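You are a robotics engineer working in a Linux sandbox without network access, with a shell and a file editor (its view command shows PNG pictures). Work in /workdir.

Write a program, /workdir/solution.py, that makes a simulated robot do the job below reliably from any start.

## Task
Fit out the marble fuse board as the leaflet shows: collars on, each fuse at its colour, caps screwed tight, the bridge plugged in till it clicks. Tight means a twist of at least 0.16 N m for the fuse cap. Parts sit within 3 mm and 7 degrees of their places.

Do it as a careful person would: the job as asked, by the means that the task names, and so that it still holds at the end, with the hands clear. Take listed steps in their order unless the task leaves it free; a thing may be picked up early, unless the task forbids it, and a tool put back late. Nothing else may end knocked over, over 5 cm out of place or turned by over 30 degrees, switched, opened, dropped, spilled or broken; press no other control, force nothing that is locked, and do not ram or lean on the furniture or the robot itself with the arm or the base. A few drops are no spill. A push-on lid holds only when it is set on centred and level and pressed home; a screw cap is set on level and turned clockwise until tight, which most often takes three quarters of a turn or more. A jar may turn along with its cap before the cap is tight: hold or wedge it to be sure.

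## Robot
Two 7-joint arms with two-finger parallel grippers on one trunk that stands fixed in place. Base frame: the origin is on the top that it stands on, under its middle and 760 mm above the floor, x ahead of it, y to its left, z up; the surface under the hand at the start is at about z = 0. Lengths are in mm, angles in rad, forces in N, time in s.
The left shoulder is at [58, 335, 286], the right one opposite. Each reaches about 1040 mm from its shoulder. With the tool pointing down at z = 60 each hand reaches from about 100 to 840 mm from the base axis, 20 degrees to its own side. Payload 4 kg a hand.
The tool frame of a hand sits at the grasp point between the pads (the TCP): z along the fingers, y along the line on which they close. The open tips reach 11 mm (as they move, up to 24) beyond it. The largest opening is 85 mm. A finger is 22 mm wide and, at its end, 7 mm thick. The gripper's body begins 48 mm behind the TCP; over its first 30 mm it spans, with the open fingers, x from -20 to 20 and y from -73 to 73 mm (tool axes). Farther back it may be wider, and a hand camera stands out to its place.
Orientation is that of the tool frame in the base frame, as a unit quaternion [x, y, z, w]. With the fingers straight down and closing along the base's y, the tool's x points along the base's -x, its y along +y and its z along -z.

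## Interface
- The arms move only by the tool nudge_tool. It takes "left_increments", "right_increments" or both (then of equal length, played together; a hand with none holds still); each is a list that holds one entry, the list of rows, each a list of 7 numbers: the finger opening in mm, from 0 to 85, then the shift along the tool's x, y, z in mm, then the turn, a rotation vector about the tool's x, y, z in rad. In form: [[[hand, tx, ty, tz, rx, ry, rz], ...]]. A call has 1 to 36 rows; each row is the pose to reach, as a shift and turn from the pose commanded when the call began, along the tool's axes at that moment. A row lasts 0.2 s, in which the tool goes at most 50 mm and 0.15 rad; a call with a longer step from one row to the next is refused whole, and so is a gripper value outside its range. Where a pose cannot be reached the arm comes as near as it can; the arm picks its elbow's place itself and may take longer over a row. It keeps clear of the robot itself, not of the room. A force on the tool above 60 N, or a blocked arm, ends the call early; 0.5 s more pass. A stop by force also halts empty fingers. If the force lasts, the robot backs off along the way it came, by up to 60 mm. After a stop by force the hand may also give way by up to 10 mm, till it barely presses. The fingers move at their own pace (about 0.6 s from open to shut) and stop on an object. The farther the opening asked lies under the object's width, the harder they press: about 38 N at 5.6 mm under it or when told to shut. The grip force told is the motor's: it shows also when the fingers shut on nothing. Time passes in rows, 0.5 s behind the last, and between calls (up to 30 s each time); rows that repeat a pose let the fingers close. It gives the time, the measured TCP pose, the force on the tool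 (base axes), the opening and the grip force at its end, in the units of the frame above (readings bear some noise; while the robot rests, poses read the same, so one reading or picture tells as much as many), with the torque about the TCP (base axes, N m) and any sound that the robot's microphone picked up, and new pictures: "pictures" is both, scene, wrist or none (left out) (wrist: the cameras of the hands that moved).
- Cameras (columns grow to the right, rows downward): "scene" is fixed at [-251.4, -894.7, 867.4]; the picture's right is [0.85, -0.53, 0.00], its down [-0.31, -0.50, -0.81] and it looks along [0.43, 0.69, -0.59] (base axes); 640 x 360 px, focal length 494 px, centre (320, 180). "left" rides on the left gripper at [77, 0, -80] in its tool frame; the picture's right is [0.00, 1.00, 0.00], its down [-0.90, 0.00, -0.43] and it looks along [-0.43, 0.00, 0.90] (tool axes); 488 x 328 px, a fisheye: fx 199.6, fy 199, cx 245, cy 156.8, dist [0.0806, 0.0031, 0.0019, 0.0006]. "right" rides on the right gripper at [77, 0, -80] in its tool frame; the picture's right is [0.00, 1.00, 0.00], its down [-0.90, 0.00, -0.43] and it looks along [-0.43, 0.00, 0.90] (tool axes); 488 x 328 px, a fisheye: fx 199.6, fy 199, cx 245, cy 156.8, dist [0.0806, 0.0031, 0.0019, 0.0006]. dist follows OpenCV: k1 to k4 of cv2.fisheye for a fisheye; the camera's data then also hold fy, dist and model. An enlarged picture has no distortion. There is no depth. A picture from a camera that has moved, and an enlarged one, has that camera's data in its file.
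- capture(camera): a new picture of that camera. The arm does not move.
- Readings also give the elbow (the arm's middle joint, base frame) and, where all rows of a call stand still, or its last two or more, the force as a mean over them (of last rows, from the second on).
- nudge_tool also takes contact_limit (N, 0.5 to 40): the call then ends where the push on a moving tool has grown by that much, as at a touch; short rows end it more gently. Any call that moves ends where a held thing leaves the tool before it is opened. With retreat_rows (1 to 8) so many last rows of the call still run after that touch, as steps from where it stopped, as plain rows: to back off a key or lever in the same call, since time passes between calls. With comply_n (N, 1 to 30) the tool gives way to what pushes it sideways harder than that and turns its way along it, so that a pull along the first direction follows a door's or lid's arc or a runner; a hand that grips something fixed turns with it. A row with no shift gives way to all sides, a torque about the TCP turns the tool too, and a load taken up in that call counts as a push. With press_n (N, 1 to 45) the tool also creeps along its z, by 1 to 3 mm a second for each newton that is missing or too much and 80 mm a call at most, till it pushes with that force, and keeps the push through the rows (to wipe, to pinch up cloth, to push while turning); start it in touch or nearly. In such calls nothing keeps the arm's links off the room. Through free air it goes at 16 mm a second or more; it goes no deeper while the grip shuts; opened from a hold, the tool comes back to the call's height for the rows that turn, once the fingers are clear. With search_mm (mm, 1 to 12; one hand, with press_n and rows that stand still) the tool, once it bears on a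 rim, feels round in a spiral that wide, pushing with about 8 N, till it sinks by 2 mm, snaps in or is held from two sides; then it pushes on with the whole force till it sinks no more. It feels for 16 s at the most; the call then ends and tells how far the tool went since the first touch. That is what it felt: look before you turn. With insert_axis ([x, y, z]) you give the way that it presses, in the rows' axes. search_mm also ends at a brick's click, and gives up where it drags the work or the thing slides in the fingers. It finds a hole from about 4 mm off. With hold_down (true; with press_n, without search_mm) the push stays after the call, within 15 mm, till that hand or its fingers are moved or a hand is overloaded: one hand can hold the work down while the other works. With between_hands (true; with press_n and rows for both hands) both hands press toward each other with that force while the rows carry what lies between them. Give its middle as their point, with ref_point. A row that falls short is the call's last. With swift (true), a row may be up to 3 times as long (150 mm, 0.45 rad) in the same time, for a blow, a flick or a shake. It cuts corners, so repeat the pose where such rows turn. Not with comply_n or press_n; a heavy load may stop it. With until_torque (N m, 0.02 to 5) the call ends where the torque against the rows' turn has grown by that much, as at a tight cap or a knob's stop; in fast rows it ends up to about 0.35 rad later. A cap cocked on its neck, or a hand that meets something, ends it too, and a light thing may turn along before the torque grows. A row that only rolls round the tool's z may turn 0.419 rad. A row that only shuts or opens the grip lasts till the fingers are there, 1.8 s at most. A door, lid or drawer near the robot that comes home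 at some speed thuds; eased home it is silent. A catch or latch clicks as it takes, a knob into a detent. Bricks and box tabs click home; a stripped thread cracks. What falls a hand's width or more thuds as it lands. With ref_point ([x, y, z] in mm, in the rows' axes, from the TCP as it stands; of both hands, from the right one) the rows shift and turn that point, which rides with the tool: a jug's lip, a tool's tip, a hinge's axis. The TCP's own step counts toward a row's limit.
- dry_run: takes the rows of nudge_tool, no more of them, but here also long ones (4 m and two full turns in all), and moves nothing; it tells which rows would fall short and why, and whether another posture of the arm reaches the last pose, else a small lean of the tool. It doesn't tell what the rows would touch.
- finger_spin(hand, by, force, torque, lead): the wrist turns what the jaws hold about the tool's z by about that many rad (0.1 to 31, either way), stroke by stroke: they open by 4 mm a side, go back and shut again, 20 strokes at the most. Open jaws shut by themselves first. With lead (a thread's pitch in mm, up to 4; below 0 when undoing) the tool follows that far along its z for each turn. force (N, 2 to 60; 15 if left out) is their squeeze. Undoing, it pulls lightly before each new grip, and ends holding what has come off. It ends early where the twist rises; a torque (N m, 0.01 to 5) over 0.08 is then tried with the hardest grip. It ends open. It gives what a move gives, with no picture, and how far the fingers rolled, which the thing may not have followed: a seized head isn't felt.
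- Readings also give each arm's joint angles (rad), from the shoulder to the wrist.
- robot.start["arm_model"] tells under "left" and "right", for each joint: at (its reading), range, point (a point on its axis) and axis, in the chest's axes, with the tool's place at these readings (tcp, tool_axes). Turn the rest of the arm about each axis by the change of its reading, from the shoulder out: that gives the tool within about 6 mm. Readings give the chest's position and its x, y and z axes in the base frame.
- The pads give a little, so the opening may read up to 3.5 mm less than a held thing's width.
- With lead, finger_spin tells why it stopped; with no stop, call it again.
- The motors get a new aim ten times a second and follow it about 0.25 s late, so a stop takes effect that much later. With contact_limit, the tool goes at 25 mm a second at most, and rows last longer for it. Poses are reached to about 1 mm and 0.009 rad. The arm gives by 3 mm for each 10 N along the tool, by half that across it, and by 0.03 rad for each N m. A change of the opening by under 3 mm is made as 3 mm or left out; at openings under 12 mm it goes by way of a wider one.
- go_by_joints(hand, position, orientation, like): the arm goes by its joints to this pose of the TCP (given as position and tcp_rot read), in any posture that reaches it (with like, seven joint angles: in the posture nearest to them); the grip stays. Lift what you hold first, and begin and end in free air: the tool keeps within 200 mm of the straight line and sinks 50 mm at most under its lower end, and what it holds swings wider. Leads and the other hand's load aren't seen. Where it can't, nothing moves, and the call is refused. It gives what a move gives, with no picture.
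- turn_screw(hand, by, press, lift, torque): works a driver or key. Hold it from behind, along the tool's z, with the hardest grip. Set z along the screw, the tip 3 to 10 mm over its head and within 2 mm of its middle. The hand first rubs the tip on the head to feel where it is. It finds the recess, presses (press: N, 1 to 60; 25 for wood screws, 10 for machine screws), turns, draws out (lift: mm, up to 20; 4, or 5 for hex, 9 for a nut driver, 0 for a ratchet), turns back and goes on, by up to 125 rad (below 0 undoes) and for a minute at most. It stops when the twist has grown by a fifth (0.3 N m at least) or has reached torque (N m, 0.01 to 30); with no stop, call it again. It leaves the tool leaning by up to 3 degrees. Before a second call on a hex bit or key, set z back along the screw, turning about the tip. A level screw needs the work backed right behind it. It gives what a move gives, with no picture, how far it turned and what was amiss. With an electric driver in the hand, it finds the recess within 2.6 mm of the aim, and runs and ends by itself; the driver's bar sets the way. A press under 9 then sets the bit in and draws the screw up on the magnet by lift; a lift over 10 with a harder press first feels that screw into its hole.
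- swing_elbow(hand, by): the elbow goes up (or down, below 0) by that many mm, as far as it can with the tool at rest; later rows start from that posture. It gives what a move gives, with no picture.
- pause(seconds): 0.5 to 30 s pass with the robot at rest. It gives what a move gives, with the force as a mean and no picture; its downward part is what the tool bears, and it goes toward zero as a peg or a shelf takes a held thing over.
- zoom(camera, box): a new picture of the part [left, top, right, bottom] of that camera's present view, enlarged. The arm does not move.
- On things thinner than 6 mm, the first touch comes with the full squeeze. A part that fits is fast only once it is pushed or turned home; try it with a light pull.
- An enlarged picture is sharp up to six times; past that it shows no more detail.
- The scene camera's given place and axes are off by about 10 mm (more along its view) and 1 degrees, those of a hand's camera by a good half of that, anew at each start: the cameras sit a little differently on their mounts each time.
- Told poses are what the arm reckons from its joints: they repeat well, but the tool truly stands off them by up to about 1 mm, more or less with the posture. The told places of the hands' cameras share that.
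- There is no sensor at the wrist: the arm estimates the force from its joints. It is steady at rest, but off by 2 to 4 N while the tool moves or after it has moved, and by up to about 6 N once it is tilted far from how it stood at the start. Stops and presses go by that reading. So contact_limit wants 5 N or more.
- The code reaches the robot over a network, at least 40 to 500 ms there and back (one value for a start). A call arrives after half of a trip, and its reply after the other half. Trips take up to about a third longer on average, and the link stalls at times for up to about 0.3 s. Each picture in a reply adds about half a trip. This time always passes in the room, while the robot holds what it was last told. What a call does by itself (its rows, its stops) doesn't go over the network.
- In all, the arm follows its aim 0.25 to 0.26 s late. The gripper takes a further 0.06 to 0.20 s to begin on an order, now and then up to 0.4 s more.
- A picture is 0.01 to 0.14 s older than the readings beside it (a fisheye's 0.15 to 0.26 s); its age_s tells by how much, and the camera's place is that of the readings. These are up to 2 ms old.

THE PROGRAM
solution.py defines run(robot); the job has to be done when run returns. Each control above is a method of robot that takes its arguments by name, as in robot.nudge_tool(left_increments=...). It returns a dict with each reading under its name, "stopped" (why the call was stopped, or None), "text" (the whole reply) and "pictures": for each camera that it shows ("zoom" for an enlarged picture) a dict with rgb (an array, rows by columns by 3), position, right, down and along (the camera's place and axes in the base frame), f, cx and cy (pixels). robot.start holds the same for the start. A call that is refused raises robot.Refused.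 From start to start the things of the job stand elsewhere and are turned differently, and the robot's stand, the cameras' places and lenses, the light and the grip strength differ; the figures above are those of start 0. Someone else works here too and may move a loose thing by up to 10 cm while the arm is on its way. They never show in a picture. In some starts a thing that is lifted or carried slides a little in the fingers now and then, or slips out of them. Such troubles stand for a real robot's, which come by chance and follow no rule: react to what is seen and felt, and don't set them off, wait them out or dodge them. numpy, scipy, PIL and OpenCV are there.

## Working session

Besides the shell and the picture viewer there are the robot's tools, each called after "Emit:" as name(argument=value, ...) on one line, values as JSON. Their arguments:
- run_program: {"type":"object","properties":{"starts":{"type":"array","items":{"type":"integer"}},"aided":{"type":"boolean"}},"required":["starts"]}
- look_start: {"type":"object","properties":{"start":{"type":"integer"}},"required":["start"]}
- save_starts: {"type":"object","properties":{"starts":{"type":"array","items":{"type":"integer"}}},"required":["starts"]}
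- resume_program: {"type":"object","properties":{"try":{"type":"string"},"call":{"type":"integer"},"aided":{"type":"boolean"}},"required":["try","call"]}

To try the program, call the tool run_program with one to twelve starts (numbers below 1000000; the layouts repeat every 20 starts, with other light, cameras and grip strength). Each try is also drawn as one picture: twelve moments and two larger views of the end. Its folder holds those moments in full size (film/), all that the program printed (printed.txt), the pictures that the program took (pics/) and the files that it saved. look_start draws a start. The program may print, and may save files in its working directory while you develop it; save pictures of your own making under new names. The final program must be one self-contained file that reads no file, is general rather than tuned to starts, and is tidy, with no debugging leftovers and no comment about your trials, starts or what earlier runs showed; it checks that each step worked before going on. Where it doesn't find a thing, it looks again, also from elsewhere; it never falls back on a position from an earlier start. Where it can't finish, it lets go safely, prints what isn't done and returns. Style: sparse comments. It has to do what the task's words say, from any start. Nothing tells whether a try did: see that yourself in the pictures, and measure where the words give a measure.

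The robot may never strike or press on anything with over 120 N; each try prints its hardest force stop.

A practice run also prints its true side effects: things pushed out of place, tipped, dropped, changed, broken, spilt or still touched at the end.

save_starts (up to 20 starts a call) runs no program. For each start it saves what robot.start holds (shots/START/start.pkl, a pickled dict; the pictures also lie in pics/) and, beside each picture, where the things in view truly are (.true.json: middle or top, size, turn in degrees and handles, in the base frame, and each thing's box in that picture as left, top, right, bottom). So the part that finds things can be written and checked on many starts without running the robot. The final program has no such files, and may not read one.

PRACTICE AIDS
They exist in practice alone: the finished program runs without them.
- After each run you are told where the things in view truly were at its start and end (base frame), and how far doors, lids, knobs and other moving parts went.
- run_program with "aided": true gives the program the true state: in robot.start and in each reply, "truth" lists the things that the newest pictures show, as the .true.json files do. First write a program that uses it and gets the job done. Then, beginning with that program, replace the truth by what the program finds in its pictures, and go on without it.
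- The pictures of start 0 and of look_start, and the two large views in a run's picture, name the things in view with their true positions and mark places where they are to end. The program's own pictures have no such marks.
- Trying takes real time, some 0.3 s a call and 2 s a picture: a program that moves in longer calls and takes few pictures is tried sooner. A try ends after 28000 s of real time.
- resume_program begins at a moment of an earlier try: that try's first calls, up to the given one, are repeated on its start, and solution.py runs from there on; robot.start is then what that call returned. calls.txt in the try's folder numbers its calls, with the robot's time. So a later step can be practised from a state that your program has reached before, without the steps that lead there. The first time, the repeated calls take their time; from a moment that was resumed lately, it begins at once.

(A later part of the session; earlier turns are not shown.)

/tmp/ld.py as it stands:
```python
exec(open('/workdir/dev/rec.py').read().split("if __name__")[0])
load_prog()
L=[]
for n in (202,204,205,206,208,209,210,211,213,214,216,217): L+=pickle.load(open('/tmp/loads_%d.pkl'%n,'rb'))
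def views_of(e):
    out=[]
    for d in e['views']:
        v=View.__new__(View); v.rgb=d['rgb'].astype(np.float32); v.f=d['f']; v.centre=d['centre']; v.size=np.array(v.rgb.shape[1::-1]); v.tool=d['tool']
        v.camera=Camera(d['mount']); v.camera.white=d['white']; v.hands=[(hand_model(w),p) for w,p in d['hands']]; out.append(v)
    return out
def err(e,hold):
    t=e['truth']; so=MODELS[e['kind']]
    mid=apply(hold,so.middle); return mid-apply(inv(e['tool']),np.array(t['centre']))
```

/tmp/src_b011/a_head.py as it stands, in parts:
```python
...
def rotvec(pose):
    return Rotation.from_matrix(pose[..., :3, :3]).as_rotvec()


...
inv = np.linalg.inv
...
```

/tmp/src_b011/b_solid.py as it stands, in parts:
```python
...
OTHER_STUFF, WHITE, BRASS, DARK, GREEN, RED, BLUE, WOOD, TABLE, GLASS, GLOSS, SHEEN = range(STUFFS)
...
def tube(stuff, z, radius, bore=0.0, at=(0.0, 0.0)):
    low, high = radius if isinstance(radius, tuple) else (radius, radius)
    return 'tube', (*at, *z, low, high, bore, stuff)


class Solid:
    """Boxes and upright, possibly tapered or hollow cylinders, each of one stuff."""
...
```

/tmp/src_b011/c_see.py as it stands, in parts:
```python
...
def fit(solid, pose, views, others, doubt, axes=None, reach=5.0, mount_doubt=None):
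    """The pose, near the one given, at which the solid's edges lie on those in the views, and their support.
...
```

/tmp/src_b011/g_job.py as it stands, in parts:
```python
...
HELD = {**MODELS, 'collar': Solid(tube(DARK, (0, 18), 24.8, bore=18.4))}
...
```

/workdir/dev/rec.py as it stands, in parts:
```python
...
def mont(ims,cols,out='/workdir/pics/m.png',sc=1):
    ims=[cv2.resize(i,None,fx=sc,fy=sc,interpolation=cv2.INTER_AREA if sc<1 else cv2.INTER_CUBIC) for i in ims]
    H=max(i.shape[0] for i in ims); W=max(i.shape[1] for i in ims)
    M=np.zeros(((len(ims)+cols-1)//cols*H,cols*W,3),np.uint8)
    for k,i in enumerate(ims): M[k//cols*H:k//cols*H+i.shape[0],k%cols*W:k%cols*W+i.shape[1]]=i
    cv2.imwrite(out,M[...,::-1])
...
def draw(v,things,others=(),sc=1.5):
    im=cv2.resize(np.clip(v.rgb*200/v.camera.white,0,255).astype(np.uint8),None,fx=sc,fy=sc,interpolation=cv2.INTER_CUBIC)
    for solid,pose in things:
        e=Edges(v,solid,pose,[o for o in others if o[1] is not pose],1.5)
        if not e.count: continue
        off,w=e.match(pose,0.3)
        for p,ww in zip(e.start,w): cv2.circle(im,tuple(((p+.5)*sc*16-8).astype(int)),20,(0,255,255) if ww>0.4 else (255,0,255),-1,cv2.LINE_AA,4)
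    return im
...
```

```bash
cd /workdir; cat > /tmp/a.py <<'E'
exec(open('/tmp/ld.py').read())
ims=[]
for n,k in ((205,93),(211,49),(216,103),(210,156),(214,82),(206,57)):
    e=[e for e in L if int(e['n'])==n and e['k']==k][0]; v=views_of(e)[0]
    hold=e['before'].copy(); hold[:3,3]-=err(e,hold)
    ims.append(draw(v,[(HELD[e['kind']],e['tool']@hold)],sc=1.1))
mont(ims,3)
E
python3 /tmp/a.py; grep -v collar /tmp/a.txt
```

```text
284
202 126 green fuse 1 w22 z172 lean0.17 [0.3 0.3 0. ] [-0.1  0.1  0.7] tilt 0 1 true 1 
202 129 green fuse 1 w22 z123 lean0.17 [ 0.2 -0.1  1.4] [ 0.3 -0.1  1.3] tilt 0 0 true 1 
202 143 red fuse   1 w22 z188 lean0.01 [0.1 0.1 0.4] [ 0.2 -0.3  1. ] tilt 0 0 true 0 
202 146 red fuse   1 w22 z122 lean0.01 [ 0.2 -0.3  0.6] [ 0.2 -0.2  0.8] tilt 0 0 true 1 
202 159 blue fuse  1 w22 z189 lean0.18 [ 0.6 -0.3  0.6] [ 0.4 -0.6  0.6] tilt 0 1 true 1 
202 162 blue fuse  1 w22 z122 lean0.17 [ 0.7 -0.9  0.9] [ 0.8 -0.9  0.7] tilt 0 0 true 0 
202 179 cap        1 w38 z168 lean0.20 [-0.  -0.5 -0. ] [-1.9  0.2  2.2] tilt 0 1 true 1 
202 182 cap        1 w38 z127 lean0.18 [-1.8  0.6  1.9] [-0.6  0.7  0.9] tilt 0 1 true 2 
202 214 cap        1 w38 z175 lean0.45 [-3.7  0.1 -0.1] [-0.9 -0.8 -0.3] tilt 0 4 true 10 
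202 217 cap        1 w38 z124 lean0.39 [-1.9 -1.1 -0.4] [-1.4 -0.9  0.3] tilt 0 3 true 7 
202 219 cap        1 w38 z127 lean0.33 [-1.4 -1.2  0.6] [-0.5 -1.1  0.4] tilt 0 2 true 4 
202 257 cap        2 w38 z226 lean1.41 [ 0.6 -0.4 -0.1] [-1.   0.6  2.9] tilt 81 82 true 81 
202 267 cap        1 w38 z175 lean0.19 [ 0.9  0.1 -2.6] [-1.4  0.1  1.6] tilt 0 1 true 0 
202 270 cap        1 w38 z128 lean0.17 [-1.2  0.5  1.2] [-1.1  0.5  1.3] tilt 0 2 true 1 
202 328 bridge     2 w42 z227 lean0.88 [ 1.8 -0.  -0. ] [-0.5 -0.3 -0.1] tilt 40 41 true 41 
202 340 bridge     1 w40 z181 lean0.19 [ 0.9  0.2 -0.7] [-17.    0.2  30.6] tilt 0 15 true 1 
202 342 bridge     1 w40 z215 lean0.06 [-17.3  -0.4  31.1] [-17.8  -5.2  31.8] tilt 0 2 true 15 
202 345 bridge     1 w40 z127 lean0.09 [-17.7  -4.9  32.1] [-18.2  -5.1  32.7] tilt 0 0 true 17 
202 403 bridge     2 w40 z235 lean0.73 [ 9.1 -1.  14.3] [ 9.1 -1.  14.3] tilt 42 42 true 77 FAIL
202 409 bridge     2 w40 z235 lean0.73 [ 9.5 -1.2 14.2] [ 9.5 -1.2 14.2] tilt 42 42 true 76 FAIL
202 439 bridge     2 w40 z226 lean1.06 [-2.8  0.1 -8.9] [ 0.4 -0.3 -0.4] tilt 61 66 true 65 
202 448 bridge     1 w18 z182 lean0.00 [ 0.1 -0.3  0.8] [-0.2  0.1  2. ] tilt 0 0 true 1 
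202 451 bridge     1 w18 z94 lean0.01 [-0.8  0.5  1.3] [-0.8  0.5  1.1] tilt 0 0 true 1 
204 116 green fuse 1 w22 z146 lean0.32 [ 0.3 -1.5 -0.4] [ 0.5 -0.8 -0.6] tilt 0 1 true 1 
204 119 green fuse 1 w22 z124 lean0.32 [ 0.1  0.2 -0.6] [ 0.1  0.1 -0.7] tilt 0 0 true 0 
204 133 red fuse   1 w22 z164 lean0.19 [-0.1 -0.5  1.3] [0.2 0.  1.1] tilt 0 0 true 0 
204 136 red fuse   1 w22 z123 lean0.18 [ 0.  -0.3 -0.3] [ 0.  -0.2 -0.3] tilt 0 0 true 1 
204 149 blue fuse  1 w22 z165 lean0.45 [ 0.1 -0.3  0.2] [ 0.6  0.1 -0.1] tilt 0 1 true 1 
204 152 blue fuse  1 w22 z124 lean0.44 [ 1.1  0.1 -0.1] [ 1.2  0.1 -0.1] tilt 0 1 true 1 
204 168 cap        1 w37 z144 lean0.37 [ 0.8 -0.1  0.3] [-1.4  0.5  2.6] tilt 0 1 true 1 
204 171 cap        1 w37 z126 lean0.36 [-1.3 -0.1  2.6] [-0.9 -0.1  2.3] tilt 0 0 true 2 
204 203 cap        1 w37 z150 lean0.59 [ 3.   0.4 -1.2] [-2.3  0.1  0.4] tilt 0 1 true 6 
204 206 cap        1 w37 z129 lean0.57 [-2.3  0.3 -0.1] [-2.4  0.3 -0. ] tilt 0 0 true 4 
204 236 cap        1 w38 z149 lean0.20 [ 0.7  0.4 -0.1] [-0.7 -0.1  1.8] tilt 0 1 true 1 
204 239 cap        1 w38 z125 lean0.18 [-0.9 -0.1  1.7] [-0.7 -0.2  1.5] tilt 0 0 true 1 
204 290 bridge     2 w42 z228 lean0.78 [-0.4  0.7 -4. ] [0.  0.4 0.8] tilt 45 46 true 45 
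204 301 bridge     1 w40 z156 lean0.01 [ 0.  -0.2 -0.4] [-1.2 -0.3  1.1] tilt 0 1 true 2 
204 304 bridge     1 w40 z93 lean0.00 [-0.8  0.7  1.5] [-0.7  0.8  1.4] tilt 0 0 true 2 
205 215 green fuse 1 w22 z145 lean0.00 [ 0.2 -0.   0. ] [ 0.  -0.   0.7] tilt 0 1 true 0 
205 218 green fuse 1 w22 z122 lean0.02 [0.2 0.3 0.5] [0.2 0.3 0.4] tilt 0 0 true 1 
205 232 red fuse   1 w22 z162 lean0.00 [ 0.5  0.7 -0.5] [0.3 0.4 0.4] tilt 0 2 true 1 
205 235 red fuse   1 w22 z123 lean0.03 [ 1.3 -0.1  0.8] [ 1.2 -0.1  1. ] tilt 0 0 true 1 
205 249 blue fuse  1 w22 z162 lean0.01 [ 0.2  0.1 -0.8] [ 0.9  0.2 -0.1] tilt 1 1 true 1 
205 252 blue fuse  1 w22 z121 lean0.01 [0.1 0.3 0.5] [0.2 0.4 0.5] tilt 0 1 true 0 
205 270 cap        1 w37 z144 lean0.19 [-0.  -0.3  0.4] [-1.7  0.2  2.3] tilt 0 1 true 1 
205 273 cap        1 w37 z126 lean0.18 [-1.4  0.7  2.2] [-1.2  0.7  2.1] tilt 0 0 true 2 
205 320 cap        1 w37 z149 lean0.18 [-0.5  0.1  0. ] [-0.7  0.8  0.8] tilt 0 1 true 1 
205 323 cap        1 w37 z124 lean0.17 [-0.1 -0.3  0.6] [-0.2 -0.2  0.8] tilt 0 0 true 0 
205 352 cap        1 w38 z149 lean0.01 [-0.1  0.   0.2] [-1.3  0.5  1.6] tilt 0 1 true 0 
205 355 cap        1 w38 z123 lean0.01 [-1.1 -0.1  2.2] [-0.5 -0.1  1.8] tilt 1 1 true 0 
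205 403 bridge     2 w40 z225 lean1.05 [ 0.1 -0.3  0.1] [-0.2 -0.3  0.4] tilt 61 62 true 60 
205 412 bridge     1 w18 z157 lean0.01 [ 0.9 -0.3  0.3] [ 0.3 -0.6  1.5] tilt 0 0 true 1 
205 415 bridge     1 w18 z96 lean0.02 [-0.  -0.7  0.8] [-0.6 -0.8  1.4] tilt 0 1 true 1 
206 108 green fuse 1 w22 z146 lean0.00 [ 0.2  0.6 -0.3] [ 0.4  1.  -0.3] tilt 0 0 true 0 
206 111 green fuse 1 w22 z122 lean0.00 [ 0.2  0.4 -0.2] [ 0.2  0.3 -0.2] tilt 0 1 true 0 
206 125 red fuse   1 w22 z162 lean0.01 [0.5 0.9 0.3] [ 0.9  1.2 -0.1] tilt 0 1 true 1 
206 128 red fuse   1 w22 z121 lean0.02 [ 0.3  1.  -0.9] [ 0.   1.1 -0.4] tilt 0 0 true 1 
206 141 blue fuse  1 w22 z163 lean0.00 [-0.  -0.1  0. ] [0.2 0.7 0.4] tilt 0 1 true 0 
206 144 blue fuse  1 w22 z123 lean0.01 [0.5 1.  0.4] [0.5 1.1 0.3] tilt 0 0 true 1 
206 160 cap        1 w38 z143 lean0.38 [-0.  -0.6  0. ] [-1.2 -1.   1. ] tilt 0 3 true 1 
206 163 cap        1 w38 z125 lean0.32 [-1.2 -0.1  1.2] [-1.2 -0.   1.6] tilt 0 1 true 4 
206 193 cap        1 w37 z149 lean0.20 [-0.6  0.9  1.6] [-0.1  0.4  1.1] tilt 0 1 true 1 
206 196 cap        1 w37 z124 lean0.18 [-0.5 -0.3  1.5] [ 0.7 -0.4  0.4] tilt 0 1 true 2 
206 228 cap        1 w38 z148 lean0.01 [0.2 0.5 1.1] [-1.2 -0.3  1.9] tilt 0 2 true 1 
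206 231 cap        1 w38 z124 lean0.03 [-1.3  0.8  1.3] [-0.5  0.8  0.8] tilt 0 1 true 2 
206 286 bridge     2 w42 z224 lean1.14 [-4.3  0.1  2.1] [ 0.2 -0.3 -0.4] tilt 45 45 true 42 
206 307 bridge     1 w40 z157 lean0.38 [-2.2 -0.6 -1.7] [-1.2  0.5  0.8] tilt 0 1 true 5 
206 310 bridge     1 w40 z97 lean0.40 [-1.5  0.4  1.8] [-1.5  0.4  1.8] tilt 0 1 true 4 
208 133 green fuse 1 w22 z147 lean0.18 [0.7 0.3 0. ] [0.4 0.3 0.2] tilt 0 0 true 1 
208 136 green fuse 1 w22 z123 lean0.18 [ 1.3 -0.2  0.1] [ 1.3 -0.2  0.1] tilt 0 0 true 0 
208 150 red fuse   1 w22 z162 lean0.01 [ 1.2 -0.6 -1.6] [ 0.7 -0.2 -0.2] tilt 0 1 true 0 
208 153 red fuse   1 w22 z124 lean0.02 [0.8 0.1 0.6] [0.5 0.1 1. ] tilt 0 0 true 1 
208 167 blue fuse  1 w22 z165 lean0.18 [ 0.1 -0.1 -0.3] [0.1 0.2 0. ] tilt 0 2 true 3 
208 170 blue fuse  1 w22 z122 lean0.19 [0.4 0.5 0.3] [0.4 0.4 0.2] tilt 0 0 true 0 
208 187 cap        1 w38 z144 lean0.58 [0.5 0.5 0.6] [0.5 0.3 1. ] tilt 0 1 true 0 
208 190 cap        1 w38 z125 lean0.56 [0.5 0.1 1.2] [0.6 0.1 1.1] tilt 0 0 true 1 
208 220 cap        1 w37 z149 lean0.20 [-0.3 -0.7  0.3] [-2.  -0.4  2.9] tilt 0 1 true 1 
208 223 cap        1 w37 z126 lean0.18 [-2.  -0.   2.4] [-0.5 -0.   1.2] tilt 0 1 true 2 
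208 258 cap        1 w38 z146 lean0.01 [ 1.  -1.   0.1] [-0.2 -0.5  1.4] tilt 1 1 true 0 
208 261 cap        1 w38 z124 lean0.01 [ 0.1 -0.5  1.1] [ 0.6 -0.5  0.8] tilt 0 1 true 1 
208 317 bridge     2 w42 z222 lean1.10 [-0.3 -0.9  0.8] [ 0.1 -0.7  0.6] tilt 56 57 true 57 
208 335 bridge     1 w40 z157 lean0.21 [-0.4  0.  -0.7] [-0.5  0.3  1.4] tilt 0 2 true 1 
208 338 bridge     1 w40 z96 lean0.18 [-1.  -0.   1.1] [-3.9  0.   7. ] tilt 0 30 true 2 
208 340 bridge     1 w40 z102 lean0.35 [-3.6 -0.7  7.2] [-5.1 -0.3  9.3] tilt 0 2 true 33 
208 371 bridge     2 w40 z225 lean1.15 [ 3.5  0.5 -3.8] [1.1 0.4 0.7] tilt 66 66 true 67 
208 381 bridge     1 w18 z157 lean0.00 [-0.8 -0.1 -3.8] [-0.7 -0.   1.6] tilt 0 0 true 0 
208 384 bridge     1 w18 z100 lean0.01 [0.1 0.3 1.4] [0.  0.3 1.3] tilt 0 1 true 1 
209 126 green fuse 1 w22 z145 lean0.01 [-0.2 -0.5 -0.2] [-0.7  0.3  0.3] tilt 0 3 true 3 
209 129 green fuse 1 w22 z122 lean0.05 [-0.6  0.8  0.2] [-0.6  0.7  0.3] tilt 0 0 true 1 
209 143 red fuse   1 w22 z162 lean0.01 [-0.   0.1 -0. ] [-0.1  0.6  0.5] tilt 0 1 true 1 
209 146 red fuse   1 w22 z122 lean0.01 [-0.1  0.4  1. ] [-0.1  0.3  1.1] tilt 0 0 true 1 
209 161 blue fuse  1 w22 z162 lean0.00 [-1.  -0.3 -5.4] [-0.2  0.6  0.2] tilt 0 0 true 0 
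209 164 blue fuse  1 w22 z127 lean0.01 [-0.2  0.3  0.1] [-0.5  0.3  0.6] tilt 0 0 true 1 
209 182 cap        1 w38 z143 lean0.20 [ 0.4 -0.4  0. ] [-2.1 -0.1  2. ] tilt 0 2 true 1 
209 185 cap        1 w38 z126 lean0.17 [-2.1  0.3  2.3] [-0.4  0.3  0.6] tilt 0 2 true 2 
209 187 cap        1 w38 z125 lean0.21 [0.6 0.1 0.4] [0.3 0.2 0.6] tilt 0 0 true 0 
209 219 cap        1 w38 z148 lean0.00 [ 0.7 -0.4  0.1] [0.3 0.5 1.3] tilt 0 0 true 0 
209 222 cap        1 w38 z124 lean0.00 [-0.5  0.9  1.1] [-0.8  1.   1.3] tilt 0 0 true 0 
209 260 cap        2 w37 z218 lean1.44 [ 0.4  0.3 -0.1] [-0.1 -0.3  1.2] tilt 92 92 true 92 
209 271 cap        1 w37 z150 lean0.19 [ 0.4 -1.3 -0.8] [-0.7 -0.2  0.6] tilt 0 1 true 3 
209 274 cap        1 w37 z125 lean0.18 [-1.  -0.1  0.6] [-1.  -0.   0.6] tilt 0 1 true 2 
209 327 bridge     2 w42 z226 lean0.87 [-0.  -0.7 -0.3] [-0.1  0.5 -0.9] tilt 50 50 true 50 
209 337 bridge     1 w40 z155 lean0.00 [ 0.2 -0.4  0.3] [-0.4  0.3  0.3] tilt 0 2 true 0 
209 340 bridge     1 w40 z93 lean0.04 [-1.   0.9  0.5] [-0.6  1.  -0.1] tilt 0 1 true 2 
210 175 green fuse 1 w22 z143 lean0.00 [ 0.5 -0.2  0.1] [ 0.6 -0.6  0.6] tilt 0 1 true 1 
210 178 green fuse 1 w22 z122 lean0.02 [ 0.8 -0.4  0.6] [ 0.7 -0.4  0.8] tilt 0 0 true 1 
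210 192 red fuse   1 w22 z162 lean0.00 [ 1.4 -0.   0.6] [ 1.5 -0.5  1.2] tilt 0 2 true 3 
210 195 red fuse   1 w22 z122 lean0.04 [ 0.5 -0.6  1.2] [ 0.4 -0.5  1.1] tilt 0 1 true 1 
210 209 blue fuse  1 w22 z161 lean0.01 [ 0.8  0.2 -0.6] [ 1.2 -0.4 -0.5] tilt 0 1 true 1 
210 212 blue fuse  1 w22 z120 lean0.01 [ 1.4 -0.   0.9] [ 1.2 -0.   1. ] tilt 1 1 true 1 
210 229 cap        1 w37 z144 lean0.38 [-2.4  0.3 -0.1] [-1.5  0.2  1.7] tilt 0 3 true 1 
210 232 cap        1 w37 z128 lean0.33 [-1.5  0.2  2.4] [-1.4  0.2  2.3] tilt 0 0 true 2 
210 264 cap        1 w38 z149 lean0.20 [-1.6 -0.7 -8.3] [-1.1 -0.   2. ] tilt 0 1 true 2 
210 267 cap        1 w38 z134 lean0.20 [-1.8  0.2  2.1] [-0.3  0.2  0.8] tilt 0 2 true 2 
210 302 cap        1 w37 z148 lean0.17 [0.9 1.  0.1] [0.5 1.2 0.7] tilt 0 1 true 1 
210 305 cap        1 w37 z126 lean0.18 [0.3 1.4 0.4] [0.5 1.5 0.2] tilt 0 0 true 0 
210 353 bridge     2 w42 z223 lean1.08 [ 0.1 -0.   1.2] [ 0.5  0.5 -0.1] tilt 58 58 true 58 
210 364 bridge     1 w40 z156 lean0.18 [-0.3  0.2 -0.6] [-0.  -0.4 -0.1] tilt 0 0 true 2 
210 367 bridge     1 w40 z94 lean0.19 [-0.  -0.5  0.7] [ 0.1 -0.4  0.2] tilt 0 1 true 2 
211 100 green fuse 1 w22 z143 lean0.01 [ 1.  -0.3  0.7] [ 0.8 -0.7  1.2] tilt 0 2 true 2 
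211 103 green fuse 1 w22 z121 lean0.03 [ 1.  -0.2  1.4] [ 0.9 -0.2  1.7] tilt 0 1 true 0 
211 117 red fuse   1 w22 z163 lean0.00 [ 1.5 -0.4 -0.2] [ 1.5 -0.7  0.3] tilt 0 1 true 1 
211 120 red fuse   1 w22 z121 lean0.01 [1.1 0.1 0.6] [1.  0.2 0.8] tilt 0 0 true 1 
211 134 blue fuse  1 w22 z164 lean0.01 [ 1.  -0.4 -0.2] [ 1.2 -0.3  0.1] tilt 0 1 true 1 
211 137 blue fuse  1 w22 z120 lean0.03 [ 1.4 -0.2  0.9] [ 1.4 -0.1  1.1] tilt 0 0 true 1 
211 154 cap        1 w37 z144 lean0.20 [ 0.4  0.1 -0.3] [-2.   0.7  2. ] tilt 0 1 true 1 
211 157 cap        1 w37 z126 lean0.18 [-2.5  0.6  2.9] [-2.   0.6  2.4] tilt 0 0 true 2 
211 189 cap        1 w38 z150 lean0.20 [ 0.7 -0.1  0.1] [-0.8  1.5  1.1] tilt 0 2 true 0 
211 192 cap        1 w38 z125 lean0.17 [-1.8  1.2  1.3] [-2.   0.8  1.7] tilt 0 0 true 2 
211 225 cap        1 w38 z151 lean0.20 [ 0.2  0.4 -0.1] [-1.7  0.6  1.8] tilt 0 2 true 0 
211 228 cap        1 w38 z125 lean0.16 [-1.6  1.1  2.4] [0.5 1.  0.7] tilt 0 2 true 2 
211 230 cap        1 w38 z124 lean0.21 [-0.2  0.8  0.4] [-0.2  0.8  0.4] tilt 0 0 true 1 
211 289 bridge     2 w40 z232 lean0.78 [1.  0.2 0.4] [ 1.6  1.5 -0.3] tilt 45 45 true 45 
211 298 bridge     1 w18 z158 lean0.00 [-0.9  0.2  0.2] [-1.1 -0.2  1. ] tilt 0 1 true 1 
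211 301 bridge     1 w18 z94 lean0.02 [-0.6  0.4  1.4] [-0.9  0.4  1.6] tilt 0 0 true 0 
213 145 green fuse 1 w22 z146 lean0.18 [ 0.7 -1.8  0.6] [ 0.6 -1.6  0.9] tilt 0 1 true 1 
213 148 green fuse 1 w22 z123 lean0.18 [ 0.6 -0.7  0.4] [ 0.7 -0.7  0.4] tilt 0 0 true 0 
213 164 red fuse   1 w22 z161 lean0.01 [-0.   0.1  1. ] [ 0.4 -0.   1.7] tilt 0 1 true 1 
213 167 red fuse   1 w22 z122 lean0.02 [ 0.4 -0.8  1. ] [ 0.5 -0.9  0.8] tilt 0 0 true 1 
213 180 blue fuse  1 w22 z164 lean0.17 [-0.4 -0.5 -0.4] [ 0.4 -0.7  0. ] tilt 0 0 true 0 
213 183 blue fuse  1 w22 z123 lean0.17 [ 0.6 -0.9 -0.1] [ 0.5 -0.9  0. ] tilt 0 0 true 0 
213 201 cap        1 w38 z145 lean0.38 [ 1.8 -0.6 -1.1] [-0.4 -0.6  1.9] tilt 0 2 true 0 
213 204 cap        1 w38 z127 lean0.35 [-1.3  0.1  1.6] [-1.1  0.1  1.4] tilt 0 0 true 2 
213 236 cap        1 w38 z150 lean0.38 [-0.  -0.6  1.9] [-1.8 -0.5  2.5] tilt 0 2 true 2 
213 239 cap        1 w38 z125 lean0.34 [-1.6 -0.1  2.8] [-1.1  0.1  2.2] tilt 0 0 true 1 
213 272 cap        1 w37 z150 lean0.18 [-0.5  0.4 -0.3] [-0.6  1.1  0.8] tilt 0 0 true 0 
213 275 cap        1 w37 z126 lean0.18 [-0.5  0.5  1. ] [-0.4  0.5  0.9] tilt 0 0 true 0 
213 332 bridge     2 w42 z226 lean0.85 [ 0.7 -0.2 -0.3] [-0.6  0.6  1.7] tilt 49 50 true 49 
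213 353 bridge     1 w40 z154 lean0.01 [ 1.7 -0.2 -0.4] [0.4 0.  0.9] tilt 0 2 true 0 
213 356 bridge     1 w40 z92 lean0.02 [ 0.4 -0.2  0.9] [ 0.4 -0.1  0.9] tilt 0 0 true 2 
214 123 green fuse 1 w22 z146 lean0.20 [ 0.1  0.1 -0.4] [ 0.6  0.6 -0.8] tilt 0 1 true 1 
214 126 green fuse 1 w22 z122 lean0.20 [ 0.7  0.1 -0.6] [ 1.   0.1 -1.1] tilt 1 1 true 1 
214 140 red fuse   1 w22 z163 lean0.00 [ 1.1 -0.7 -0.1] [ 0.8 -0.6  0.3] tilt 0 1 true 0 
214 143 red fuse   1 w22 z122 lean0.02 [ 0.5 -0.6  0.8] [ 0.3 -0.7  0.6] tilt 0 1 true 1 
214 157 blue fuse  1 w22 z165 lean0.20 [-0.   0.5 -0.6] [ 0.8  0.5 -1. ] tilt 0 1 true 2 
214 160 blue fuse  1 w22 z122 lean0.19 [ 0.7 -0.1 -0.5] [ 0.8 -0.  -0.6] tilt 0 0 true 0 
214 176 cap        1 w38 z143 lean0.38 [ 0.6 -0.7 -0.5] [-1.5 -0.3  2.5] tilt 0 2 true 0 
214 179 cap        1 w38 z126 lean0.35 [-1.6 -0.2  2.7] [-0.4 -0.2  1.5] tilt 0 0 true 2 
214 212 cap        1 w37 z150 lean0.38 [ 0.3  0.5 -0.7] [-1.6  0.8  1.9] tilt 0 2 true 1 
214 215 cap        1 w37 z127 lean0.34 [-1.7  0.6  2.9] [-1.1  0.5  2.3] tilt 0 1 true 2 
214 247 cap        1 w38 z150 lean0.20 [-0.2 -0.4  2.7] [-1.7 -0.2  2.3] tilt 0 2 true 1 
214 250 cap        1 w38 z124 lean0.16 [-1.8  0.5  2.7] [-0.1  0.5  1.1] tilt 0 1 true 2 
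214 305 bridge     2 w42 z227 lean0.96 [-0.2 -0.6  0.4] [-0.  -0.2  0. ] tilt 47 48 true 47 
214 316 bridge     1 w40 z158 lean0.19 [-0.7 -0.2  0.4] [-1.6 -0.2  2.6] tilt 0 0 true 2 
214 319 bridge     1 w40 z96 lean0.19 [-0.8  0.4  2.3] [-0.9  0.3  2.5] tilt 0 1 true 2 
216 131 green fuse 1 w22 z146 lean0.19 [0.5 0.8 0.1] [ 1.2  0.8 -0.5] tilt 0 1 true 1 
216 134 green fuse 1 w22 z123 lean0.20 [ 1.7  0.8 -0.2] [ 1.7  0.8 -0.3] tilt 0 0 true 0 
216 147 red fuse   1 w22 z164 lean0.20 [0.5 0.8 0.2] [ 1.2  0.8 -0.2] tilt 0 0 true 1 
216 150 red fuse   1 w22 z122 lean0.19 [ 1.7  1.4 -0.7] [ 1.8  1.5 -0.7] tilt 0 0 true 0 
216 163 blue fuse  1 w22 z163 lean0.20 [0.2 1.  0. ] [ 0.6  1.2 -0.1] tilt 0 0 true 1 
216 166 blue fuse  1 w22 z124 lean0.20 [ 0.8  0.3 -0.5] [ 0.8  0.3 -0.5] tilt 0 0 true 0 
216 183 cap        1 w37 z144 lean0.58 [0.  1.3 0.6] [ 0.4  0.8 -1.3] tilt 0 0 true 1 
216 186 cap        1 w37 z122 lean0.58 [ 0.3  0.4 -1.2] [ 0.7  0.5 -1.7] tilt 0 0 true 1 
216 217 cap        1 w38 z149 lean0.32 [0.4 0.4 0.5] [0.1 0.  1.5] tilt 0 0 true 1 
216 220 cap        1 w38 z126 lean0.32 [-0.2 -0.1  1.9] [-0.1 -0.1  1.4] tilt 0 1 true 0 
216 248 cap        1 w37 z149 lean0.20 [ 0.2 -0.   0.1] [-1.  -0.3  1. ] tilt 0 2 true 1 
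216 251 cap        1 w37 z126 lean0.17 [-1.6  0.1  1.4] [-0.9  0.1  0.8] tilt 0 1 true 2 
216 301 bridge     2 w42 z227 lean0.96 [ 1.4 -0.9 -0.1] [-0.8 -0.3  1.3] tilt 48 47 true 48 
216 312 bridge     1 w40 z158 lean0.21 [ 2.6 -0.2 -4.7] [ 1.1 -0.1  1.5] tilt 0 3 true 1 
216 315 bridge     1 w40 z101 lean0.16 [ 0.5 -0.4  0.4] [ 0.1 -0.5  1. ] tilt 0 1 true 2 
217 123 green fuse 1 w22 z147 lean0.18 [ 0.4 -0.2  0.5] [0.3 0.3 0.6] tilt 0 1 true 1 
217 126 green fuse 1 w22 z124 lean0.16 [0.6 0.  0.5] [0.6 0.1 0.7] tilt 0 0 true 1 
217 140 red fuse   1 w22 z163 lean0.00 [0.5 0.3 0.1] [0.7 0.7 0.8] tilt 0 0 true 0 
217 143 red fuse   1 w22 z122 lean0.01 [0.5 0.7 1.1] [0.5 0.7 1. ] tilt 0 0 true 1 
217 156 blue fuse  1 w22 z162 lean0.19 [0.4 0.1 0.4] [0.5 0.3 0.2] tilt 0 1 true 1 
217 159 blue fuse  1 w22 z122 lean0.19 [ 0.7  0.5 -0. ] [ 0.8  0.5 -0.1] tilt 0 0 true 0 
217 177 cap        1 w37 z144 lean0.38 [-0.6  0.5  0.1] [-2.   0.9  1.4] tilt 0 2 true 0 
217 180 cap        1 w37 z126 lean0.35 [-2.2  0.9  1.3] [-0.9  1.   0.1] tilt 0 1 true 2 
217 212 cap        1 w38 z150 lean0.20 [-0.1  0.8 -0.3] [-1.8  0.6  1.1] tilt 0 2 true 0 
217 215 cap        1 w38 z126 lean0.17 [-2.7  0.7  1.1] [-1.6  0.8  0.2] tilt 0 1 true 1 
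217 248 cap        1 w38 z152 lean0.45 [ 1.  -0.3 -0.1] [-0.1 -0.3  0.2] tilt 0 1 true 0 
217 251 cap        1 w38 z126 lean0.44 [-0.1 -0.4  0.2] [-0.1 -0.2  0.2] tilt 0 1 true 1 
217 298 bridge     2 w42 z226 lean0.79 [ 1.1 -0.2 -4.8] [ 0.3  0.9 -0.3] tilt 45 45 true 44 
217 309 bridge     1 w40 z154 lean0.01 [-1.1 -0.   0.1] [-0.7  0.3  0.5] tilt 0 1 true 1 
217 312 bridge     1 w40 z92 lean0.02 [-0.5  0.9  0.8] [ 3.2 -0.3 -5. ] tilt 0 1 true 2 
217 314 bridge     1 w40 z86 lean0.03 [ 3.1 -1.3 -5.1] [  6.8  -0.1 -10.9] tilt 0 1 true 3 
217 316 bridge     1 w40 z82 lean0.05 [  6.7   0.6 -11. ] [  7.5   0.6 -12.6] tilt 1 2 true 3 
```

View /workdir/pics/m.png

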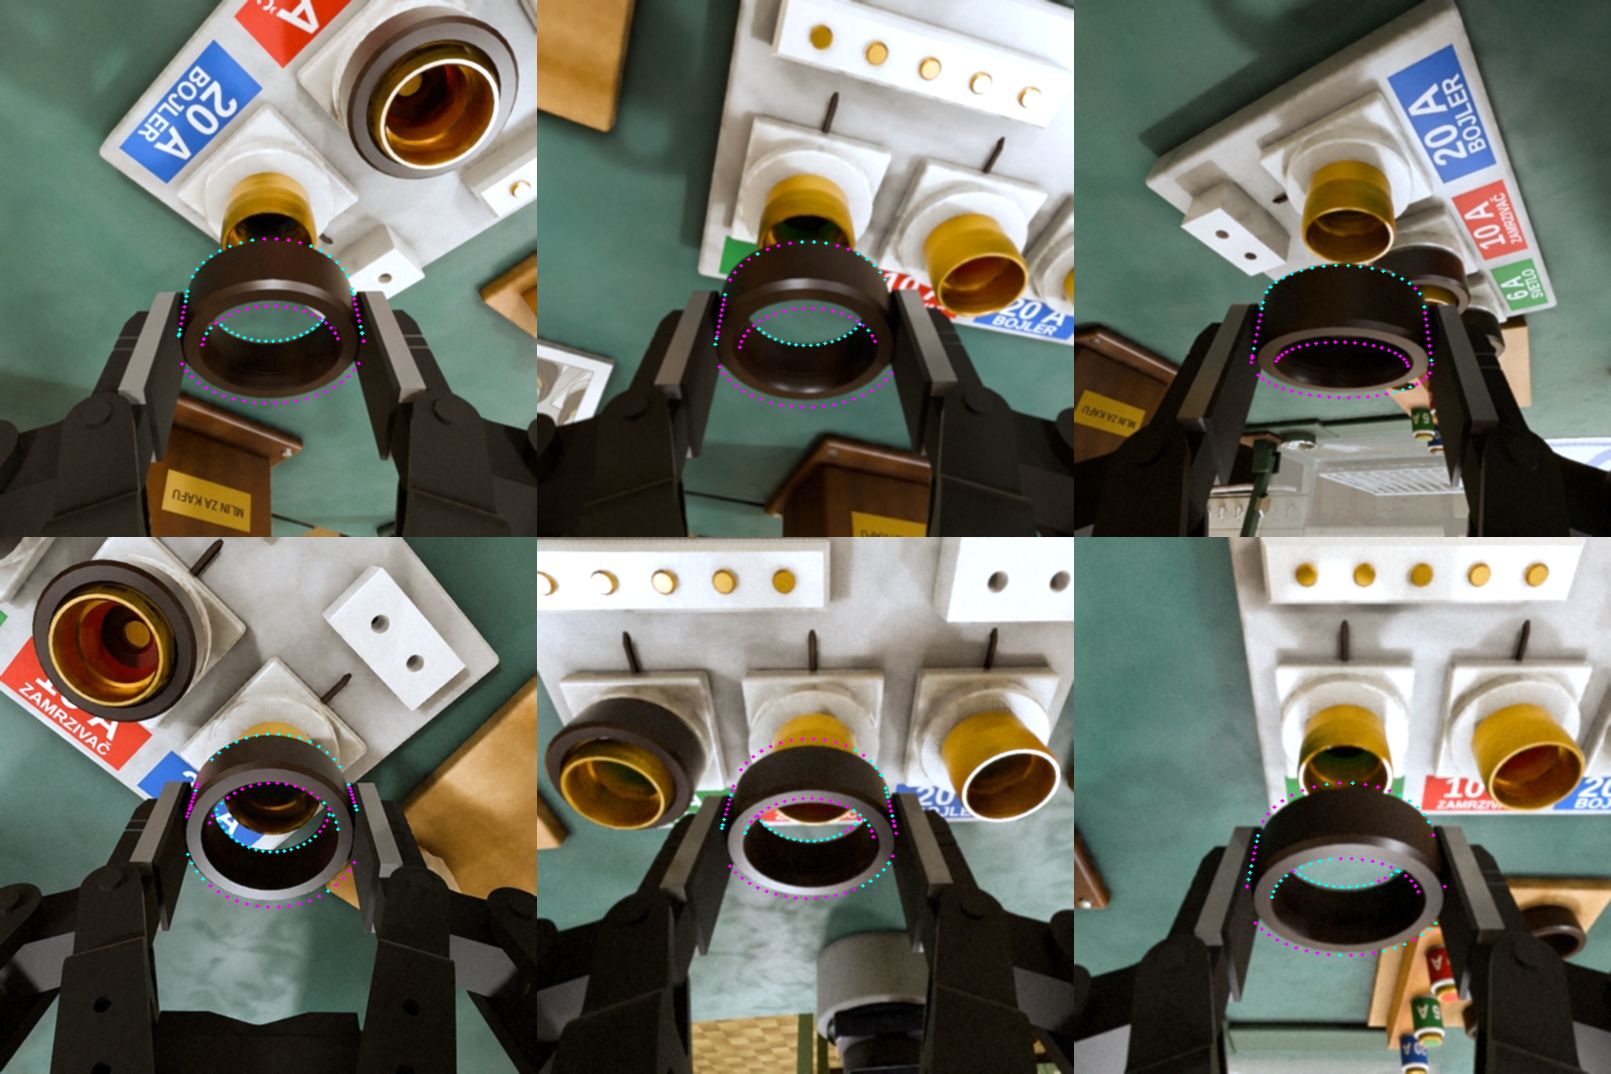

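```bash
cd /workdir; cat > /tmp/a.py <<'E'
exec(open('/tmp/ld.py').read())
def true_hold(e):
    hold=e['before'].copy(); hold[:3,3]-=err(e,hold); return hold
def ok(e):
    tb=np.degrees(np.arccos(np.clip((e['tool']@e['before'])[2,2],-1,1)))
    return e['truth'] and len(e['views'])==1 and e['truth']['tilt']<=1 and tb<1
C=[(e,views_of(e)) for e in L if e['kind']=='collar' and ok(e)][::1]
print(len(C))
def test(solid,C):
    E=[];S=[];Tl=[]
    for e,vs in C:
        tool=e['tool']; p0=tool@true_hold(e)
        pose,sup=fit(solid,p0,vs,[],(2,1,2,.012,2/90,.01),axes=tool,reach=4)
        E.append(err(e,inv(tool)@pose)); S.append(sup); Tl.append(rotvec(inv(tool)@pose@inv(p0)@tool)[1])
    return np.mean(E,0),np.std(E,0),'sup %.3f'%np.mean(S),'tilt %.3f %.3f'%(np.mean(Tl),np.std(Tl))
def col(r,b,c,ci=0):
    return Solid(tube(DARK,(0,c),(r-c,r),bore=b),tube(DARK,(c,18-c),r,bore=b),tube(DARK,(18-c,18),(r,r-c),bore=b))
print('old',*test(HELD['collar'],C))
for r,b,c in itertools.product((24.6,24.8,25),(18.4,18.9),(1.2,1.7,2.2)):
    print(r,b,c,*test(col(r,b,c),C))
E
python3 /tmp/a.py
```

```text
49
old [-1.64  0.12  2.59] [1.11 0.51 1.25] sup 0.658 tilt -0.024 0.024
24.6 18.4 1.2 [0.29 0.16 0.17] [0.73 0.52 0.77] sup 0.696 tilt -0.011 0.023
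24.6 18.4 1.7 [ 0.8   0.18 -0.44] [0.72 0.54 0.73] sup 0.696 tilt -0.006 0.024
24.6 18.4 2.2 [ 1.23  0.18 -0.89] [0.77 0.55 1.06] sup 0.696 tilt -0.002 0.024
24.6 18.9 1.2 [ 0.45  0.17 -0.03] [0.71 0.53 0.67] sup 0.695 tilt 0.010 0.026
24.6 18.9 1.7 [ 0.96  0.19 -0.67] [0.66 0.54 0.61] sup 0.695 tilt 0.013 0.029
24.6 18.9 2.2 [ 1.34  0.2  -1.06] [0.92 0.55 1.34] sup 0.687 tilt 0.016 0.034
24.8 18.4 1.2 [-0.27  0.16  0.85] [0.73 0.52 0.73] sup 0.704 tilt -0.015 0.022
24.8 18.4 1.7 [0.23 0.17 0.25] [0.7  0.53 0.67] sup 0.702 tilt -0.010 0.023
24.8 18.4 2.2 [ 0.68  0.18 -0.23] [0.81 0.55 1.08] sup 0.702 tilt -0.006 0.023
24.8 18.9 1.2 [-0.11  0.17  0.66] [0.7  0.52 0.64] sup 0.703 tilt 0.006 0.025
24.8 18.9 1.7 [0.41 0.19 0.  ] [0.66 0.54 0.61] sup 0.703 tilt 0.009 0.027
24.8 18.9 2.2 [ 0.84  0.2  -0.43] [0.8  0.55 1.05] sup 0.694 tilt 0.015 0.028
25 18.4 1.2 [-0.86  0.15  1.57] [0.72 0.52 0.72] sup 0.708 tilt -0.019 0.022
25 18.4 1.7 [-0.36  0.17  0.99] [0.7  0.54 0.71] sup 0.708 tilt -0.015 0.023
25 18.4 2.2 [0.13 0.17 0.46] [0.82 0.55 1.08] sup 0.708 tilt -0.010 0.022
25 18.9 1.2 [-0.68  0.16  1.36] [0.69 0.52 0.63] sup 0.712 tilt 0.002 0.024
25 18.9 1.7 [-0.18  0.18  0.78] [0.7  0.54 0.8 ] sup 0.708 tilt 0.006 0.025
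25 18.9 2.2 [0.3  0.19 0.2 ] [0.95 0.56 1.34] sup 0.706 tilt 0.008 0.031
```

```bash
cd /workdir; cat > /tmp/a.py <<'E'
exec(open('/tmp/ld.py').read())
ims=[]
for n,k in ((202,340),(208,338),(217,312),(216,312),(208,381),(214,316)):
    e=[e for e in L if int(e['n'])==n and e['k']==k][0]; v=views_of(e)[0]
    hold=e['before'].copy(); hold[:3,3]-=err(e,hold)
    ims.append(draw(v,[(HELD[e['kind']],e['tool']@hold)],sc=1.1))
mont(ims,3)
E
python3 /tmp/a.py
```

```text
(no output)
```

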